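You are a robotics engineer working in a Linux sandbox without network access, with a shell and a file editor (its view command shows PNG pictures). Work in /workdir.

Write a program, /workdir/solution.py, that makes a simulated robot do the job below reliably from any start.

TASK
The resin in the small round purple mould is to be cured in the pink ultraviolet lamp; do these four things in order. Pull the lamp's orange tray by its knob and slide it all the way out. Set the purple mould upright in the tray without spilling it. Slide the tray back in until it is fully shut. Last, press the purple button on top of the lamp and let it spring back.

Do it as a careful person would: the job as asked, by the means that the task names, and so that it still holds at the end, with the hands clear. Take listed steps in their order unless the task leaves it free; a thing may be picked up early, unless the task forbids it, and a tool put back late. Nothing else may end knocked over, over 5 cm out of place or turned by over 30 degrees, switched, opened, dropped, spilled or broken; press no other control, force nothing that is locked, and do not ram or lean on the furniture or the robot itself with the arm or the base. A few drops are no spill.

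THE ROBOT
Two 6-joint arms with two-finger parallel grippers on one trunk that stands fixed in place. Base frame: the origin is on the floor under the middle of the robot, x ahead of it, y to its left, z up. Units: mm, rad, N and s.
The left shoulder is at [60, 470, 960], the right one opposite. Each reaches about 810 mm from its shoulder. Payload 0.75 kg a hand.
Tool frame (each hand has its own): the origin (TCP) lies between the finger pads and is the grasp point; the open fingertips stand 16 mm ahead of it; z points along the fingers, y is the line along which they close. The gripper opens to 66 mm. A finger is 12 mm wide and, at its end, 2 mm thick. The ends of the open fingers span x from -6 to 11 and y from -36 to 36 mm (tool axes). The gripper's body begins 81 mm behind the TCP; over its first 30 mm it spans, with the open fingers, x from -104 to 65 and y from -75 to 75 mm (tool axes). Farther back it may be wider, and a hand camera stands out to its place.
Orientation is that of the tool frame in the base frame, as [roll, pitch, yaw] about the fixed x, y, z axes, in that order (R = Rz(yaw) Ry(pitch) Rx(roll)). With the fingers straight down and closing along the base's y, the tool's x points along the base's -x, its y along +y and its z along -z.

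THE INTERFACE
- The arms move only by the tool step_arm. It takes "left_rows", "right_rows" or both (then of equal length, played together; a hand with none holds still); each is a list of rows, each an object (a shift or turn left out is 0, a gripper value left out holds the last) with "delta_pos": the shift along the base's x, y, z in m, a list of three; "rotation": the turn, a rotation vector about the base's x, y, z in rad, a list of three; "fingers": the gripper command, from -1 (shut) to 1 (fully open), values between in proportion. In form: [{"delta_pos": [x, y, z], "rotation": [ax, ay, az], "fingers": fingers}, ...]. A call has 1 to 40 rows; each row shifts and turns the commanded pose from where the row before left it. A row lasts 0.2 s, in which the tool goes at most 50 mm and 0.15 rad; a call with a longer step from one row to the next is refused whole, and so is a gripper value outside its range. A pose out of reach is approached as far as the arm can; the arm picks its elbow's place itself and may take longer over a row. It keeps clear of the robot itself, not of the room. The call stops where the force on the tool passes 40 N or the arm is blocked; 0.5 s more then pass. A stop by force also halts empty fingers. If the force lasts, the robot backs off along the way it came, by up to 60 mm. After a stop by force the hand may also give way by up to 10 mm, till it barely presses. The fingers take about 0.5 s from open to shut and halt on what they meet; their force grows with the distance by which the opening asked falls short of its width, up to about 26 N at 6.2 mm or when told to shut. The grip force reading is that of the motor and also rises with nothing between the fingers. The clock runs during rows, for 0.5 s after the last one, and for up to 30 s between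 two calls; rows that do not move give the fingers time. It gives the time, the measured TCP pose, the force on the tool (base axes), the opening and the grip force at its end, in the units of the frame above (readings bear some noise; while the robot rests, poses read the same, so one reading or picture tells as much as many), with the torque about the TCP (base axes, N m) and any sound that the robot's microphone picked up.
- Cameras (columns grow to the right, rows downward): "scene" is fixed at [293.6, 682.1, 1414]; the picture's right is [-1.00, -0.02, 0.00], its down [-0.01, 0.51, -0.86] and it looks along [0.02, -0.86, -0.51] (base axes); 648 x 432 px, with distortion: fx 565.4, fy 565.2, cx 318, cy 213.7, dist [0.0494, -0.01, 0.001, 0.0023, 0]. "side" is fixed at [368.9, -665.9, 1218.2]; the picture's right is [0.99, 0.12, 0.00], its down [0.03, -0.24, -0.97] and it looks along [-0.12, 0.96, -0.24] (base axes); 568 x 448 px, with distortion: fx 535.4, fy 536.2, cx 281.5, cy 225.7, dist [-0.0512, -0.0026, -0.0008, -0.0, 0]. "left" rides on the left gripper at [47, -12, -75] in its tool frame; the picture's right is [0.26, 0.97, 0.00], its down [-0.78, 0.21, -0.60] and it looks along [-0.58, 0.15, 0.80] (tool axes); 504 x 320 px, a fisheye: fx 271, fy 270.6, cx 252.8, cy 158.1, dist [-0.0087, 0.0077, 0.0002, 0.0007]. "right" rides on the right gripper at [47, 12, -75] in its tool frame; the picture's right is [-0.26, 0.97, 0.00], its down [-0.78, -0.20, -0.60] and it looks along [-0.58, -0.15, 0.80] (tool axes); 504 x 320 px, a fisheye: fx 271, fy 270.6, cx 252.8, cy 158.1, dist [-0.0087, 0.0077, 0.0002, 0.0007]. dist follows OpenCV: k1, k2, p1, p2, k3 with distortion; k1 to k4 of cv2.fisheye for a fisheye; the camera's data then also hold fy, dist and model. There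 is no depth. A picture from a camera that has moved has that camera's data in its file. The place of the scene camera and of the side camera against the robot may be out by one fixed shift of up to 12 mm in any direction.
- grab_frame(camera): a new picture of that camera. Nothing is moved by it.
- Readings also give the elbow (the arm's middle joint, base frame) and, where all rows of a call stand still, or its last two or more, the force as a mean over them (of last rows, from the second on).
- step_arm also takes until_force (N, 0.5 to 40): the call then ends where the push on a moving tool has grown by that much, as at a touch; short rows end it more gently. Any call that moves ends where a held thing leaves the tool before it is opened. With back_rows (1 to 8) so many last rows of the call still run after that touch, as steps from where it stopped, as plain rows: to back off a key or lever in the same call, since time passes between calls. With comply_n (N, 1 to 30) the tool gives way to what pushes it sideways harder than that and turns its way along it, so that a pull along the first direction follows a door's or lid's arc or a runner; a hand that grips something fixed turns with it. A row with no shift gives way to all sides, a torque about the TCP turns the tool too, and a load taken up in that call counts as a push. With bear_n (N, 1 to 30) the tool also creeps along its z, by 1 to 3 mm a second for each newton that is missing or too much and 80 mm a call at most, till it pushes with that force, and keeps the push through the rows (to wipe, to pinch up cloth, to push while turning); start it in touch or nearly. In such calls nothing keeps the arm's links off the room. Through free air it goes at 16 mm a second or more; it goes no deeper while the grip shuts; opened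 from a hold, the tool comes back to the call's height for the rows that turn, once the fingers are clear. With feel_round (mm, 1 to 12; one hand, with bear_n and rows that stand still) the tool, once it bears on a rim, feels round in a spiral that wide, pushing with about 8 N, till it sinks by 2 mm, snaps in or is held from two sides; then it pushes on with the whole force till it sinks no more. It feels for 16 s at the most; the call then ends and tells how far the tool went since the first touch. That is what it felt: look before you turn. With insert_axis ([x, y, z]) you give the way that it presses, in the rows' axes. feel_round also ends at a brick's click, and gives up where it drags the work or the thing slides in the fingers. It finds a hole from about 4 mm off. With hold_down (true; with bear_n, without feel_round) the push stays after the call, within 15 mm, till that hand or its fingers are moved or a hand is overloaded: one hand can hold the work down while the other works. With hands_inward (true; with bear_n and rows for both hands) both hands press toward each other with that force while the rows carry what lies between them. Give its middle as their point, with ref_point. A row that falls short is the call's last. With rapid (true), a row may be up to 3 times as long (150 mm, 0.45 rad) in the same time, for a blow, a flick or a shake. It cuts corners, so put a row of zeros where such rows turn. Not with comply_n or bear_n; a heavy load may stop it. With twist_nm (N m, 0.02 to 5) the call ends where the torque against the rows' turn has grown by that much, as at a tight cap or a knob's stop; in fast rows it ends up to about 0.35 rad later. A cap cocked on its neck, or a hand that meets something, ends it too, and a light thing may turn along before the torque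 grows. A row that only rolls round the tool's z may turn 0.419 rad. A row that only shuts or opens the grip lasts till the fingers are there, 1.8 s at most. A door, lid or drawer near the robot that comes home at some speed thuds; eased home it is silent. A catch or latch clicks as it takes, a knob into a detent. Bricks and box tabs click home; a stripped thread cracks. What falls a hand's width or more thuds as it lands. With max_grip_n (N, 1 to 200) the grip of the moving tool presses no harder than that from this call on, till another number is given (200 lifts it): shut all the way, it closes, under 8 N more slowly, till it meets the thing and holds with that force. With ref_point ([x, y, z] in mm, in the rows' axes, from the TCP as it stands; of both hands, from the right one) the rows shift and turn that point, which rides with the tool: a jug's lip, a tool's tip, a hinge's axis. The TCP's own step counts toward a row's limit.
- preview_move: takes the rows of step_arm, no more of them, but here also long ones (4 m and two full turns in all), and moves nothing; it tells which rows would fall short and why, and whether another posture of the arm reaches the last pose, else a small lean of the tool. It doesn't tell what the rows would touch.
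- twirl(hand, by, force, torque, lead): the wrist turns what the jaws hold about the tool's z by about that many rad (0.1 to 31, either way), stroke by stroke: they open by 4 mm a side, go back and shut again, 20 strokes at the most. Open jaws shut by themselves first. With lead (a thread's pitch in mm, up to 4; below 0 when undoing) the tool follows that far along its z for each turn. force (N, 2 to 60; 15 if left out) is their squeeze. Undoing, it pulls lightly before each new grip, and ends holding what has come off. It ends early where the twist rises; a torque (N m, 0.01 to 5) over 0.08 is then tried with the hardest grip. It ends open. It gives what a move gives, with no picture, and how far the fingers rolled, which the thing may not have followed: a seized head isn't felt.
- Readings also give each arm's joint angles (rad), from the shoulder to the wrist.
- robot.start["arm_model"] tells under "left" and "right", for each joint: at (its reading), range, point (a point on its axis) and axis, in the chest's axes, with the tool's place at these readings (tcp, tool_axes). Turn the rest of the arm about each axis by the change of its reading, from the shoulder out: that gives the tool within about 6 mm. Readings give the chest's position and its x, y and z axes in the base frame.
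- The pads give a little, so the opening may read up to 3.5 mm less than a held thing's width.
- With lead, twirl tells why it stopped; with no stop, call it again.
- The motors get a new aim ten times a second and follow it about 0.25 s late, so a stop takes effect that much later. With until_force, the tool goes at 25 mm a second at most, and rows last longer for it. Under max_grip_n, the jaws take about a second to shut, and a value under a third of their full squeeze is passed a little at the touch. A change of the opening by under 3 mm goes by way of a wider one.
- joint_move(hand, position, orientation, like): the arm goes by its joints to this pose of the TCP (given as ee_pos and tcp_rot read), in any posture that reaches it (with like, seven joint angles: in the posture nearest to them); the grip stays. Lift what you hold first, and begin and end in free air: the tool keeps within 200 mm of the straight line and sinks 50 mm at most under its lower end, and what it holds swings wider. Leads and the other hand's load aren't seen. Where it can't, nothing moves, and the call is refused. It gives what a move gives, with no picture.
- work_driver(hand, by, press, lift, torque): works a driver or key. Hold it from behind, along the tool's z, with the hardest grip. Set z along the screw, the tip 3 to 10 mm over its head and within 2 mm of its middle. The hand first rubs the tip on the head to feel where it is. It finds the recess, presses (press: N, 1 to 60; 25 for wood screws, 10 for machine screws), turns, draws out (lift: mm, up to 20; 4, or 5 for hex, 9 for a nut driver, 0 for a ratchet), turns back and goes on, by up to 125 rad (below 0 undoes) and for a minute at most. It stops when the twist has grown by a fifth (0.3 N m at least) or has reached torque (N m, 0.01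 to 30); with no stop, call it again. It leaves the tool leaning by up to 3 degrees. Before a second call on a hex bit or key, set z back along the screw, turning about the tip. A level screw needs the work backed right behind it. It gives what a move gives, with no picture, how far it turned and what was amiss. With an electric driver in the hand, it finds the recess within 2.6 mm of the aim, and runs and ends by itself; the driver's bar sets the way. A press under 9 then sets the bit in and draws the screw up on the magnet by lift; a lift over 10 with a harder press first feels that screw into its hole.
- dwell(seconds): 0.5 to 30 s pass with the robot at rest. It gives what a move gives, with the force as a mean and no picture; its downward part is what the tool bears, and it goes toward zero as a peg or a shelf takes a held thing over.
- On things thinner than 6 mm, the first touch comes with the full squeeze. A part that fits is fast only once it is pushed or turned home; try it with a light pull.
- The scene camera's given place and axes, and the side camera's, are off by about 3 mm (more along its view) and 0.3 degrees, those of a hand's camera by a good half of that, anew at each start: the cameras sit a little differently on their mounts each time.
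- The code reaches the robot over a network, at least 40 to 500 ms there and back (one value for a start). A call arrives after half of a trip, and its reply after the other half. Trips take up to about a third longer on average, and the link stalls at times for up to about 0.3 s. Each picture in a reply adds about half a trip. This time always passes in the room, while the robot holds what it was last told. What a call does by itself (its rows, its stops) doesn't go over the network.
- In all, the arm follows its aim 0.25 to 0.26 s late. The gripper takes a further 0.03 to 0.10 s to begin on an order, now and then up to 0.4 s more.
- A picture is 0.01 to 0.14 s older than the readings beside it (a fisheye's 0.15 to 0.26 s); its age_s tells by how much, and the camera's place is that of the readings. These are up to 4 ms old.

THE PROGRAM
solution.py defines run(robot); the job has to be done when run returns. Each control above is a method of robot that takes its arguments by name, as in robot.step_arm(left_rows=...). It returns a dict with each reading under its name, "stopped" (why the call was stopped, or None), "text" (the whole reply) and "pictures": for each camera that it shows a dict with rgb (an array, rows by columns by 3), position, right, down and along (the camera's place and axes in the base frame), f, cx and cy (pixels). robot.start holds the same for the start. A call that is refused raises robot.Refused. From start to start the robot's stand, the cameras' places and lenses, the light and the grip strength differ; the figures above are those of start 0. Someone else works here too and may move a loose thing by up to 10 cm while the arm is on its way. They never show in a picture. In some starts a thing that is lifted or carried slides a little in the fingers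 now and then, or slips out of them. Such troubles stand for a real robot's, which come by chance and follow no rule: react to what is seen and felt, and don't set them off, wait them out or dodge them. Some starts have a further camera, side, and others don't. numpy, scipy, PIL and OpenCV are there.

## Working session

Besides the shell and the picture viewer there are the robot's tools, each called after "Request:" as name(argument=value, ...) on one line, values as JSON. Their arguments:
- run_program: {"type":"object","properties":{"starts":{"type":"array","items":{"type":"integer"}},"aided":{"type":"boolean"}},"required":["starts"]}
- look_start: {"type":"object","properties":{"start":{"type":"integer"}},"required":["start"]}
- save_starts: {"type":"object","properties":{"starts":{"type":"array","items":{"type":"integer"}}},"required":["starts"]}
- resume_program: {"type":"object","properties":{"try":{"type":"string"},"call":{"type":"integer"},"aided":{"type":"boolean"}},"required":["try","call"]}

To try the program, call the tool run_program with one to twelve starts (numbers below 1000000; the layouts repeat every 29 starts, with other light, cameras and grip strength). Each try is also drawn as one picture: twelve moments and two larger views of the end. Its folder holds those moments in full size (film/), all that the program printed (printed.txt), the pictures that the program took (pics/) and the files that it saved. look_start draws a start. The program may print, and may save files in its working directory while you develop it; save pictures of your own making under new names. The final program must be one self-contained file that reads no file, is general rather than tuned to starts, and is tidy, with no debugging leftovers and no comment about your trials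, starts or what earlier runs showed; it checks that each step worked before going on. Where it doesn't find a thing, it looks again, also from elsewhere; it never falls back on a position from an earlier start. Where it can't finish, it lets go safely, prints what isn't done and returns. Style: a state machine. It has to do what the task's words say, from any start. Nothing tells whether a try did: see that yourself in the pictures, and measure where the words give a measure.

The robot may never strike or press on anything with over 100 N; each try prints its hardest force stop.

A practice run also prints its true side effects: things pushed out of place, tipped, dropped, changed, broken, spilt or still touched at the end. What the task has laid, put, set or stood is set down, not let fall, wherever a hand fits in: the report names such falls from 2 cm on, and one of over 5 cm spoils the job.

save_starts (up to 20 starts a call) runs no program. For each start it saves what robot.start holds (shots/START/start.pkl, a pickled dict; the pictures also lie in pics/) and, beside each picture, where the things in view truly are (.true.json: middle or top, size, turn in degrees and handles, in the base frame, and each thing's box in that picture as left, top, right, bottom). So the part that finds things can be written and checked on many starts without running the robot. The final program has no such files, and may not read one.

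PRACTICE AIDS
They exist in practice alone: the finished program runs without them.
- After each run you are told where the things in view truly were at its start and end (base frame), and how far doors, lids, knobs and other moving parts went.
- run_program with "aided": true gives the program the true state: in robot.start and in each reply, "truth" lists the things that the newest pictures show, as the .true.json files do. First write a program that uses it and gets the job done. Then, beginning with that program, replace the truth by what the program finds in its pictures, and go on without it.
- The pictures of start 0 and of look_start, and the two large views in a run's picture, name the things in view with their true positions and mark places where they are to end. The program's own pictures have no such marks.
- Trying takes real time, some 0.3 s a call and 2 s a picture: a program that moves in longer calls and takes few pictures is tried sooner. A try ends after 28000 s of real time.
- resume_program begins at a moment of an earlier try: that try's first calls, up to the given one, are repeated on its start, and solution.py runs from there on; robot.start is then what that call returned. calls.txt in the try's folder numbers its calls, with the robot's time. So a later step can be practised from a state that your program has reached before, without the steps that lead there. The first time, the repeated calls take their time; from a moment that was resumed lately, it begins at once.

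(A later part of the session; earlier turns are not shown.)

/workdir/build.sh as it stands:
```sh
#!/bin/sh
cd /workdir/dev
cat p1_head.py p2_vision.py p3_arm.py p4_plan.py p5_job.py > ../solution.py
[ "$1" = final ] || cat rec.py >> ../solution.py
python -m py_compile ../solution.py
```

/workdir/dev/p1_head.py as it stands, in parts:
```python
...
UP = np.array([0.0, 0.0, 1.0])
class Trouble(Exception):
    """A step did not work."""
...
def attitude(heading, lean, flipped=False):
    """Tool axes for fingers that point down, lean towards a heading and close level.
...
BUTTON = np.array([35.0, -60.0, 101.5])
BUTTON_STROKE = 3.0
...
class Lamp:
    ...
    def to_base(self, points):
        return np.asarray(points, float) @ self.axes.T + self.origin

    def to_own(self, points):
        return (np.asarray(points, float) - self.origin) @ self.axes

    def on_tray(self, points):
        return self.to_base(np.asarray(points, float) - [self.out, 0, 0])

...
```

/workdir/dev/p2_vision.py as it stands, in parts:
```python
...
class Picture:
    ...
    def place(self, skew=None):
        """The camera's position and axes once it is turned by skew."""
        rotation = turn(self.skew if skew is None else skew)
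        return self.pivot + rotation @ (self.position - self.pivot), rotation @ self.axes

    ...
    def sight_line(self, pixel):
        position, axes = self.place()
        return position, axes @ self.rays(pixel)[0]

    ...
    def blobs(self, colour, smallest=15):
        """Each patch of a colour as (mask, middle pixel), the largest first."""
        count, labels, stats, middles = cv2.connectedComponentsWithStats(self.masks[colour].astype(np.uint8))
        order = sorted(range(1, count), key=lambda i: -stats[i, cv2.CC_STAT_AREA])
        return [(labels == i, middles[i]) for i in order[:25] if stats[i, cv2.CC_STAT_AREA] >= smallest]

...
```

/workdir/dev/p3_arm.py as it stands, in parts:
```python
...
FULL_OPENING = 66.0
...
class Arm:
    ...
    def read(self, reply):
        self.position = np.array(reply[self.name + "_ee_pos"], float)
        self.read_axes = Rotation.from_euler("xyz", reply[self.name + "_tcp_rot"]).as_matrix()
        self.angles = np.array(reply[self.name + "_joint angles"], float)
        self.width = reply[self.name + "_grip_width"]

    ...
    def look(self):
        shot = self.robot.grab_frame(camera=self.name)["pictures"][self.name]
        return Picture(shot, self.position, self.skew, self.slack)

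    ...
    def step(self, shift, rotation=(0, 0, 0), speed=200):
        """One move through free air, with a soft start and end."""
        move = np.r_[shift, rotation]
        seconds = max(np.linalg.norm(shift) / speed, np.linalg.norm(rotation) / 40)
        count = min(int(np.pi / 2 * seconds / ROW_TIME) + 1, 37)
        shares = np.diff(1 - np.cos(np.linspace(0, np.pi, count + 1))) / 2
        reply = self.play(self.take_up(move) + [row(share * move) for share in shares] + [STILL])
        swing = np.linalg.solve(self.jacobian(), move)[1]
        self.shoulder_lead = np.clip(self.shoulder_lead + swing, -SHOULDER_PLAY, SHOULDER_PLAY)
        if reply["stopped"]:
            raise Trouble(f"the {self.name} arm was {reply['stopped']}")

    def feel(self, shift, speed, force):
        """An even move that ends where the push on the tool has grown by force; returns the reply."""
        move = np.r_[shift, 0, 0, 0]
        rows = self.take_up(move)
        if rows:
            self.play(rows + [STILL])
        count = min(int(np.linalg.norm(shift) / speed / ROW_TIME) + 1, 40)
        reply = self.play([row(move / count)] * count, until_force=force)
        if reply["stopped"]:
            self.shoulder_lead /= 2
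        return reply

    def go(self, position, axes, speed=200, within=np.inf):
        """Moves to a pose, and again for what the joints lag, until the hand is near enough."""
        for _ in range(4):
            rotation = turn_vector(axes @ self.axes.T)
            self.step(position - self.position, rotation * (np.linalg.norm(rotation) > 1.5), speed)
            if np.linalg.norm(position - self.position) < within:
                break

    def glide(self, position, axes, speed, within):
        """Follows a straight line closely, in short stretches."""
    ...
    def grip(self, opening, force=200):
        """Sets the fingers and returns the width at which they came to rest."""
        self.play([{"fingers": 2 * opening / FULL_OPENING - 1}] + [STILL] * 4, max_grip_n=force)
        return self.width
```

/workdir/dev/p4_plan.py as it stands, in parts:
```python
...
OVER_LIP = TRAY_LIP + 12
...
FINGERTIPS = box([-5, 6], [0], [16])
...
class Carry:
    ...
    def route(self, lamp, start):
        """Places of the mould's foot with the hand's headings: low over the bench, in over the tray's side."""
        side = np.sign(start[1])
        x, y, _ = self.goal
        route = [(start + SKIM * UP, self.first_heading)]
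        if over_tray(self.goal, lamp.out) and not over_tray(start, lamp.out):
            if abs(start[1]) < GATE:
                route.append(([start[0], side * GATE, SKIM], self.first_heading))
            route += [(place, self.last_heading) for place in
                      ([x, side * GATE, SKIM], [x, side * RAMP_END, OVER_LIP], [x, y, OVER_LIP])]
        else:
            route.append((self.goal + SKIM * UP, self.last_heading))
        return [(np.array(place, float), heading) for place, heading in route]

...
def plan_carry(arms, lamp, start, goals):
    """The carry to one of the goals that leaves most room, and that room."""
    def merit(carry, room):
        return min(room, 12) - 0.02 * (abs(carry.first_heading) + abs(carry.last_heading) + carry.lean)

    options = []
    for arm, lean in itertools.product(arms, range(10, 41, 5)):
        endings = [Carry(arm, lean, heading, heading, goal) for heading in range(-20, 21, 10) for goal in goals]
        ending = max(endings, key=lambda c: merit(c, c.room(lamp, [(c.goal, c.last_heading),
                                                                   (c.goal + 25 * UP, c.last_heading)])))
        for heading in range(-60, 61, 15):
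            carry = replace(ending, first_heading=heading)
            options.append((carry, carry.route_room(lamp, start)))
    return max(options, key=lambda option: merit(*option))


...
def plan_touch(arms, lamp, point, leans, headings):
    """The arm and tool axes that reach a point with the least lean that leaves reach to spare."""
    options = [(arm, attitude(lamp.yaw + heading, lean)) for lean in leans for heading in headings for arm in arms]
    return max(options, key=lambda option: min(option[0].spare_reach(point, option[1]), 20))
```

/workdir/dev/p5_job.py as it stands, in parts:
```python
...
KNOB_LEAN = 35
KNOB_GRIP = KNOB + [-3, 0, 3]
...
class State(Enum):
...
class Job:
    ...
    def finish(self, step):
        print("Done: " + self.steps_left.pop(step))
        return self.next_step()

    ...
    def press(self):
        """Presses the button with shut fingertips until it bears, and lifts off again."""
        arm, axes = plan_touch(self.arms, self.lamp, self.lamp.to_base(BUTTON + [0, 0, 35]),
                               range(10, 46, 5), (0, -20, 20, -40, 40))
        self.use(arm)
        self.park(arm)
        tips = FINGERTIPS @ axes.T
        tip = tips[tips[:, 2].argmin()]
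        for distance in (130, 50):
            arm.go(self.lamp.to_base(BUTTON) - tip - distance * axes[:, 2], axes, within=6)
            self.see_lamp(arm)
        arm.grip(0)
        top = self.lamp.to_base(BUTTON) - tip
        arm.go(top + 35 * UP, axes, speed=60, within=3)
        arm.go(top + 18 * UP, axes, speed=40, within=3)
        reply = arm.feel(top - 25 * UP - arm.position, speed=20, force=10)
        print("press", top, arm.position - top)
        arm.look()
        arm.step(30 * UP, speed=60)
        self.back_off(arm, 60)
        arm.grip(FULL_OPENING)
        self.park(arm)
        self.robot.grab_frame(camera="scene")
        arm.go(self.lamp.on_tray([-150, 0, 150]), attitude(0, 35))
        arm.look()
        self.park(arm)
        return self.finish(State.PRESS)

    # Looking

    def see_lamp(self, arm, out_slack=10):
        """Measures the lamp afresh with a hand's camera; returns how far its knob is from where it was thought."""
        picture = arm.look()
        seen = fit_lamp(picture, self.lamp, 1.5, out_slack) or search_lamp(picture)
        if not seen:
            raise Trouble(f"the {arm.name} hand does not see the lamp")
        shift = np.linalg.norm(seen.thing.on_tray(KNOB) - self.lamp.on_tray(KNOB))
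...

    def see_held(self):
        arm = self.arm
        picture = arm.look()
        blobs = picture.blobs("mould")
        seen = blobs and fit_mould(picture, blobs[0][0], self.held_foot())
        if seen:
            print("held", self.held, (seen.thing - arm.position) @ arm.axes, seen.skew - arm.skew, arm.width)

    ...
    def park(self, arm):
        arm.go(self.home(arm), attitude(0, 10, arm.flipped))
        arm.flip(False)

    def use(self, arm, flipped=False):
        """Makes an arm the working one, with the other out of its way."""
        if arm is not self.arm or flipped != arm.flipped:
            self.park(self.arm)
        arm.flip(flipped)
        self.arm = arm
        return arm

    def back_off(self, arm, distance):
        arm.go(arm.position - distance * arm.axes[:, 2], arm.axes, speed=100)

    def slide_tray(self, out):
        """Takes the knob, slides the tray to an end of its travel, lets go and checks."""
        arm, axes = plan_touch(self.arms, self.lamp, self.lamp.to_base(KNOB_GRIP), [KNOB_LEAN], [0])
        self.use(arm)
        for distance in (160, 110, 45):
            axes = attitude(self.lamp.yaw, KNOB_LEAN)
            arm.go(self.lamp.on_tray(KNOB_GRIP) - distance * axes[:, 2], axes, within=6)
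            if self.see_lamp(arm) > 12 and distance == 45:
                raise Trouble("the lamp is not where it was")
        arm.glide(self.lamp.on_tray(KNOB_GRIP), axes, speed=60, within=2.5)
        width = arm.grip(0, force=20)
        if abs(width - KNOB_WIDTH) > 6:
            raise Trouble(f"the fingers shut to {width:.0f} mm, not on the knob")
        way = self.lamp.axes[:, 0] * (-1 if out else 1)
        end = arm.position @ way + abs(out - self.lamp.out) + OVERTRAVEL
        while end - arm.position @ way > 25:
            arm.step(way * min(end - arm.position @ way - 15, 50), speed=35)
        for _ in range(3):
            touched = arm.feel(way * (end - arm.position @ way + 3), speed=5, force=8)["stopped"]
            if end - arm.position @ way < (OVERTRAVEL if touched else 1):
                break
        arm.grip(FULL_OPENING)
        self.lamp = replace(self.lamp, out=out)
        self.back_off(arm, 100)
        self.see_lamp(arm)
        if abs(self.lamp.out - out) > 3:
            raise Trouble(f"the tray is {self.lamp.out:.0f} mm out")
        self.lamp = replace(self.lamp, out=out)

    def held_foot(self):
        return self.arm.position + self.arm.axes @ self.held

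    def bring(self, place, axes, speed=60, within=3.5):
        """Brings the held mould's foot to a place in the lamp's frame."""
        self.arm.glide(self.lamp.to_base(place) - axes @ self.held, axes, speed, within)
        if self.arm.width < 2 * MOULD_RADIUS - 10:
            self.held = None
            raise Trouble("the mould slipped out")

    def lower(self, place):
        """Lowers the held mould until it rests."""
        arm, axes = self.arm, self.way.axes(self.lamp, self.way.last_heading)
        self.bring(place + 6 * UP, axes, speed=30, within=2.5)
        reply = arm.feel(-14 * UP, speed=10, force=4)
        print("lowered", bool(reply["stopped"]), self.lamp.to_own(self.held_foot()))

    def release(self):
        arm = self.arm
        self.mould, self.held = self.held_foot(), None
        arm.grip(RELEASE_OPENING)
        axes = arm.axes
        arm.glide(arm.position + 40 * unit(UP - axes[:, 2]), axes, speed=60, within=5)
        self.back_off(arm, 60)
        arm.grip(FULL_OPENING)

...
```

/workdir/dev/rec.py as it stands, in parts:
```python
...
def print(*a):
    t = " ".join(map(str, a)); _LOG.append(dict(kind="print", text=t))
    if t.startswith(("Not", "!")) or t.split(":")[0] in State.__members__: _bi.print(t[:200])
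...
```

```bash
cd /workdir; python dev/show.py 8_2 plan,pick,carry,set_down | grep -v 'park\|see_held\|carry mould'; for s in 1 3 4 5 6; do echo == $s; python dev/show.py 8_$s plan,pick,carry,set_down p | cut -c1-90; python dev/show.py 8_$s shut m | grep -i 'heard\|STOP'; done
```

```text
26 use r d (0.0,0.0,0.0) p (225.9,-335.7,1124.1) F -3,-5,-7 w 66.0  
27 plan r d (127.7,372.8,-135.8) p (356.2,36.0,984.1) F 2,0,3 w 66.0  
   49 plan lamp (511.4,60.3,855.8) yaw -0.2 out 110.6 skew (-1.1,-3.8,4.1) kp
   >> plan right 35 0 0 [-47. -34.  18.] 6.241027557626608
29 pick r d (-31.3,-174.7,22.0) p (322.0,-135.1,997.6) F 6,16,2 w 66.0  
30 pick r d (3.8,-1.6,-27.9) p (326.4,-137.4,984.1) F -0,2,7 w 66.0  
   54 pick mould (418.0,-141.3,850.0) skew (-1.1,-4.6,4.1)
32 pick r d (61.2,-3.8,-77.7) p (386.9,-142.1,904.9) F -2,-1,6 w 66.0  
   57 pick mould (410.0,-144.2,858.1) skew (-2.4,-2.7,4.2)
   58 pick mould (428.0,-139.2,784.3) skew (-0.7,-3.9,4.0)
34 pick r d (9.2,-1.0,-13.6) p (395.1,-143.7,888.9) F -5,-6,5 w 66.0  
35 pick r d (10.3,-0.5,-11.3) p (404.2,-147.3,877.5) F -8,-8,3 w 66.0  
36 pick r d (1.2,3.1,0.1) p (406.1,-144.2,878.3) F -8,-11,2 w 66.0  
37 pick r d (0.0,0.0,0.0) p (406.3,-143.3,878.2) F -7,-8,3 w 52.4  
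   64 pick mould (410.5,-144.1,858.7) skew (-1.4,-3.3,4.1)
   >> held [-8.5  0.  18.6] [-7.7  1.1 18.4] [-0.3  0.5 -0. ] 52.4
39 bring r d (1.7,2.7,29.2) p (407.3,-142.1,888.3) F 2,-0,-10 w 52.4  
   >> held [-8.5  0.  18.6] [-7.5  1.3 18.3] [-0.3  0.5  0. ] 52.4
41 bring r d (16.0,10.1,-17.4) p (423.2,-129.6,888.7) F -11,-12,-0 w 52.4  
42 bring r d (19.3,11.9,-0.6) p (442.8,-117.2,888.1) F -10,-14,-0 w 52.4  
43 bring r d (17.3,11.7,-0.2) p (460.3,-105.5,887.7) F -11,-14,-0 w 52.4  
   >> held [-8.5  0.  18.6] [-8.   1.2 18.3] [-0.4  0.6  0. ] 52.4
45 bring r d (-0.0,14.7,9.4) p (463.2,-94.1,896.3) F -10,-15,-0 w 52.4  
46 bring r d (-2.9,17.9,10.2) p (461.1,-75.6,907.3) F -11,-16,-1 w 52.4  
47 bring r d (-0.8,14.1,8.6) p (459.5,-61.9,915.5) F -11,-17,-2 w 52.4  
   >> held [-8.5  0.  18.6] [-7.8  1.3 18.2] [-0.2  0.7 -0.1] 52.4
49 bring r d (0.3,22.1,0.1) p (460.4,-38.9,914.2) F -12,-20,-2 w 52.4  
50 bring r d (-0.4,21.2,1.5) p (459.8,-17.0,916.7) F -13,-21,-3 w 52.4  
51 bring r d (0.5,21.4,-0.9) p (460.9,4.3,915.7) F -14,-24,-4 w 52.4  
52 bring r d (-0.4,22.2,0.2) p (461.1,26.7,915.5) F -17,-29,-3 w 52.4  
   >> held [-8.5  0.  18.6] [-8.   1.2 18. ] [-0.3  0.4 -0.1] 52.4
54 bring r d (0.3,1.2,7.6) p (459.2,25.8,897.0) F 18,31,-0 w 52.4  
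55 bring r d (0.2,-1.2,-19.3) p (459.0,26.8,902.0) F -15,-25,-3 w 52.4  
56 bring r d (1.5,-0.3,-2.1) p (459.6,28.0,902.5) F -0,1,4 w 52.4  
57 bring r d (2.0,0.3,20.6) p (459.5,26.9,896.5) F 19,32,-1 w 52.4  
58 lower r d (-1.2,-2.0,-23.1) p (460.0,26.1,894.0) F 0,2,1 w 52.4  
59 lower r d (0.0,0.0,-14.0) p (459.1,25.9,895.0) F -2,-2,0 w 52.4 STOP 2  
   >> lowered True [-48.5 -34.4  19.1]
60 release r d (0.0,0.0,0.0) p (459.4,24.0,897.8) F -7,-8,0 w 62.4  
61 release r d (-5.1,1.4,36.4) p (456.7,23.4,909.8) F 7,9,-7 w 62.4  
62 release r d (-3.3,0.5,7.1) p (453.9,25.6,920.4) F -1,-5,-7 w 62.4  
63 release r d (-6.4,-1.7,15.6) p (448.9,24.6,935.6) F 11,18,-2 w 62.4  
64 back_off r d (-34.4,-0.2,49.2) p (414.5,27.5,982.6) F 2,4,-7 w 62.4  
65 release r d (0.0,0.0,0.0) p (414.0,27.5,983.8) F 4,7,-6 w 66.0  
   103 set_down mould (463.2,27.1,871.6) skew (-1.5,-3.2,4.0)
   >> Done: set the mould in the tray
== 1
   >> plan right 20 0 0 [-56. -15.  18.] 14.012812606069467
   >> held [-5.2  0.  21.1] [-4.   0.1 21.6] [-0.6  0.2  0.1] 52.5
   >> held [-5.2  0.  21.1] [-3.8 -0.6 21.7] [-0.5 -0.  -0. ] 52.5
   >> held [-5.2  0.  21.1] [-4.1 -0.5 21.6] [-0.5 -0.   0.1] 52.5
   >> held [-5.2  0.  21.1] [-3.9 -0.4 21.8] [-0.2 -0.1 -0.1] 52.5
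   >> held [-5.2  0.  21.1] [-4.  -0.2 21.6] [-0.5  0.1  0.1] 52.5
   >> lowered True [-57.9 -16.5  23.5]
   >> Done: set the mould in the tray
81 slide_tray l d (18.4,-0.0,0.0) p (482.0,23.6,901.6) F -6,8,-2 w 20.8 STOP 12 
83 slide_tray l d (10.5,-0.0,0.0) p (482.0,23.6,901.6) F -5,9,-2 w 20.8 STOP 4  
85 slide_tray l d (10.5,-0.0,0.0) p (481.9,23.6,901.6) F -6,10,-2 w 20.8 STOP 5  
== 3
   >> plan left 30 0 0 [-44. -15.  18.] 14.103732648586059
   >> held [-5.1 -0.  19.2] [-3.3 -0.5 18.9] [-0.5  0.2 -0. ] 52.0
   >> held [-5.1 -0.  19.2] [-3.3 -0.3 18.8] [-0.7  0.4  0. ] 52.0
   >> held [-5.1 -0.  19.2] [-3.5 -0.5 19. ] [-0.7  0.2 -0.1] 52.0
   >> held [-5.1 -0.  19.2] [-3.3 -0.7 18.6] [-0.6 -0.1  0. ] 52.0
   >> lowered True [-45.2 -15.6  20.4]
   >> Done: set the mould in the tray
78 slide_tray l d (19.1,0.3,0.0) p (436.0,120.3,896.2) F -3,0,3 w 18.4 STOP 17 
== 4
   >> plan right 30 0 0 [-44. -15.  18.] 13.892694763497722
   >> held [-7.7  0.  17.8] [-7.4 -0.2 17.6] [ 0.1 -0.1  0.1] 52.6
   >> held [-7.7  0.  17.8] [-7.5 -0.3 17.5] [-0.   0.1  0. ] 52.6
   >> held [-7.7  0.  17.8] [-7.5 -0.1 17.7] [-0.1  0.   0.1] 52.6
   >> held [-7.7  0.  17.8] [-7.5 -0.4 17.9] [0.2 0.1 0.1] 52.6
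   >> held [-7.7  0.  17.8] [-7.5 -0.2 17.7] [ 0.2 -0.2  0.1] 52.6
   >> lowered True [-44.1 -16.9  19.7]
   >> Done: set the mould in the tray
82 slide_tray l d (21.9,0.4,0.0) p (489.7,28.2,899.8) F 8,-12,3 w 19.2 STOP 11 
84 slide_tray l d (13.3,0.2,0.0) p (489.8,28.1,899.7) F 7,-11,2 w 19.2 STOP 4  
86 slide_tray l d (13.2,0.2,0.0) p (490.7,28.3,899.6) F 5,-9,3 w 19.2 STOP 3  
== 5
   >> plan right 35 0 0 [-47. -34.  18.] 6.195956249162265
   >> held [-8.6  0.  18.1] [-8.3 -1.8 17.9] [-0.3 -0.2 -0. ] 51.4
   >> held [-8.6  0.  18.1] [-7.9 -1.9 17.7] [-0.2 -0.6 -0. ] 51.4
   >> held [-8.6  0.  18.1] [-7.8 -2.  17.7] [-0.1 -0.7  0.1] 51.4
   >> held [-8.6  0.  18.1] [-8.  -1.8 17.9] [-0.1 -0.3 -0. ] 51.4
   >> held [-8.6  0.  18.1] [-8.1 -1.9 17.5] [ 0.1 -0.5  0. ] 51.4
   >> lowered True [-47.7 -33.3  20.3]
   >> Done: set the mould in the tray
78 slide_tray l d (20.1,0.3,0.0) p (478.0,73.6,898.5) F 2,-4,3 w 18.7 STOP 16 
== 6
   >> plan left 25 -15 0 [-50. -15.  18.] 13.257147999282685
   >> held [-7.6 -0.  19.4] [-6.9  0.7 18.4] [-0.2  0.1  0. ] 50.9
   >> held [-7.6 -0.  19.4] [-6.9  0.4 18.1] [-0.3 -0.   0. ] 50.9
   >> held [-7.6 -0.  19.4] [-6.6  0.4 18.2] [-0.2 -0.2  0.1] 50.9
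   >> held [-7.6 -0.  19.4] [-6.7  0.5 18.3] [ 0.1 -0.4  0.1] 50.9
   >> held [-7.6 -0.  19.4] [-6.9  0.3 18. ] [ 0.  -0.1 -0.1] 50.9
   >> lowered True [-49.5 -15.8  19.5]
   >> Done: set the mould in the tray
82 slide_tray l d (18.7,0.3,0.0) p (436.3,128.2,893.6) F 1,-4,3 w 18.2 STOP 14 heard: thud
```

```bash
cd /workdir; cat > dev/ed.py <<'E'
P='/workdir/dev/'
def sub(name,old,new):
    s=open(P+name).read(); assert s.count(old)==1,(old,s.count(old)); open(P+name,'w').write(s.replace(old,new))
def between(name,a,b,new):
    s=open(P+name).read(); i=s.index(a); j=s.index(b,i) if b else len(s); open(P+name,'w').write(s[:i]+new+s[j:])
E
python - <<'E'
import sys; sys.path.insert(0,'/workdir/dev'); from ed import *
between('p3_arm.py','    def feel(','    def go(','')
sub('p3_arm.py','"""One move through free air, with a soft start and end."""','"""One move with a soft start and end; returns whether a click was heard."""')
sub('p3_arm.py','''            raise Trouble(f"the {self.name} arm was {reply['stopped']}")
''','''            raise Trouble(f"the {self.name} arm was {reply['stopped']}")
        return "click" in reply["text"]
''')
j='p5_job.py'
between(j,'        while end - arm.position @ way > 25','        arm.grip(FULL_OPENING)','''        for short in (60, 18):
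            if end - arm.position @ way > short + 5:
                arm.step(way * (end - arm.position @ way - short), speed=35)
        for _ in range(2):
            if end - arm.position @ way > 1.5:
                arm.step(way * (end - arm.position @ way), speed=6)
''')
between(j,'        arm, axes = plan_touch(self.arms, self.lamp, self.lamp.to_base(BUTTON + ','    # Looking','''        arm, axes = plan_touch(self.arms, self.lamp, self.lamp.to_base(BUTTON + 35 * UP),
                               range(20, 46, 5), (0, -20, 20, -40, 40))
        self.use(arm)
        self.face_knob(160)
        tips = FINGERTIPS @ axes.T
        tip = tips[tips[:, 2].argmin()]
        button = self.lamp.to_base(BUTTON)
        for distance in (110, 55):
            arm.go(button - tip - distance * axes[:, 2], axes, within=6)
            button = self.see_button(button)
        arm.grip(0)
        for height in (32, 16):
            arm.go(button - tip + height * UP, axes, speed=40, within=4)
        clicked = arm.step(button - tip - (BUTTON_STROKE + 10) * UP - arm.position, speed=20)
        clicked = clicked or arm.step(-8 * UP, speed=20)
        print("press", button, arm.position + tip - button, clicked)
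        arm.look()
        arm.step(30 * UP, speed=60)
        self.back_off(arm, 60)
        arm.grip(FULL_OPENING)
        if not clicked:
            raise Trouble("the button did not click")
        self.face_knob(160)
        self.park(arm)
        return self.finish(State.PRESS)

''')
sub(j,'    def see_held(self):','''    def see_button(self, expected):
        """The middle of the button's top, from its line of sight and the height that it is known to have."""
        picture = self.arm.look()
        for _, middle in picture.blobs("button", 60):
            position, line = picture.sight_line(middle)
            button = position + line * (expected[2] - 3 - position[2]) / line[2] + 3 * UP
            if np.linalg.norm(button - expected) < 20:
                print("button", button)
                return button
        raise Trouble("the button is not where it was")

    def see_held(self):''')
between(j,'        for distance in (160, 110, 45):','        arm.glide(self.lamp.on_tray(KNOB_GRIP)','''        self.face_knob(160)
        self.face_knob(110)
        if self.face_knob(45) > 12:
            raise Trouble("the lamp is not where it was")
        axes = attitude(self.lamp.yaw, KNOB_LEAN)
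''')
sub(j,'    def slide_tray(self, out):','''    def face_knob(self, distance):
        """Looks at the lamp from so far before its knob; returns how far the knob is from where it was thought."""
        axes = attitude(self.lamp.yaw, KNOB_LEAN)
        self.arm.go(self.lamp.on_tray(KNOB_GRIP) - distance * axes[:, 2], axes, within=8)
        return self.see_lamp(self.arm)

    def slide_tray(self, out):''')
between(j,'        self.bring(place + 6 * UP','    def release','''        self.bring(place + 7 * UP, axes, speed=30, within=5)
        for _ in range(2):
            height = self.lamp.to_own(self.held_foot())[2] - place[2]
            if height > 3:
                arm.step(-(height + 4) * UP, speed=10)
        print("lowered", self.lamp.to_own(self.held_foot()))

''')
sub('p4_plan.py','[x, y, OVER_LIP])]','[x, y + side * 8, OVER_LIP])]')
sub('p4_plan.py','(c.goal + 25 * UP, c.last_heading)','(c.goal + 15 * UP, c.last_heading)')
sub('p4_plan.py','option[1]), 20))','option[1]), 35))')
E
./build.sh
```

```text
(no output)
```

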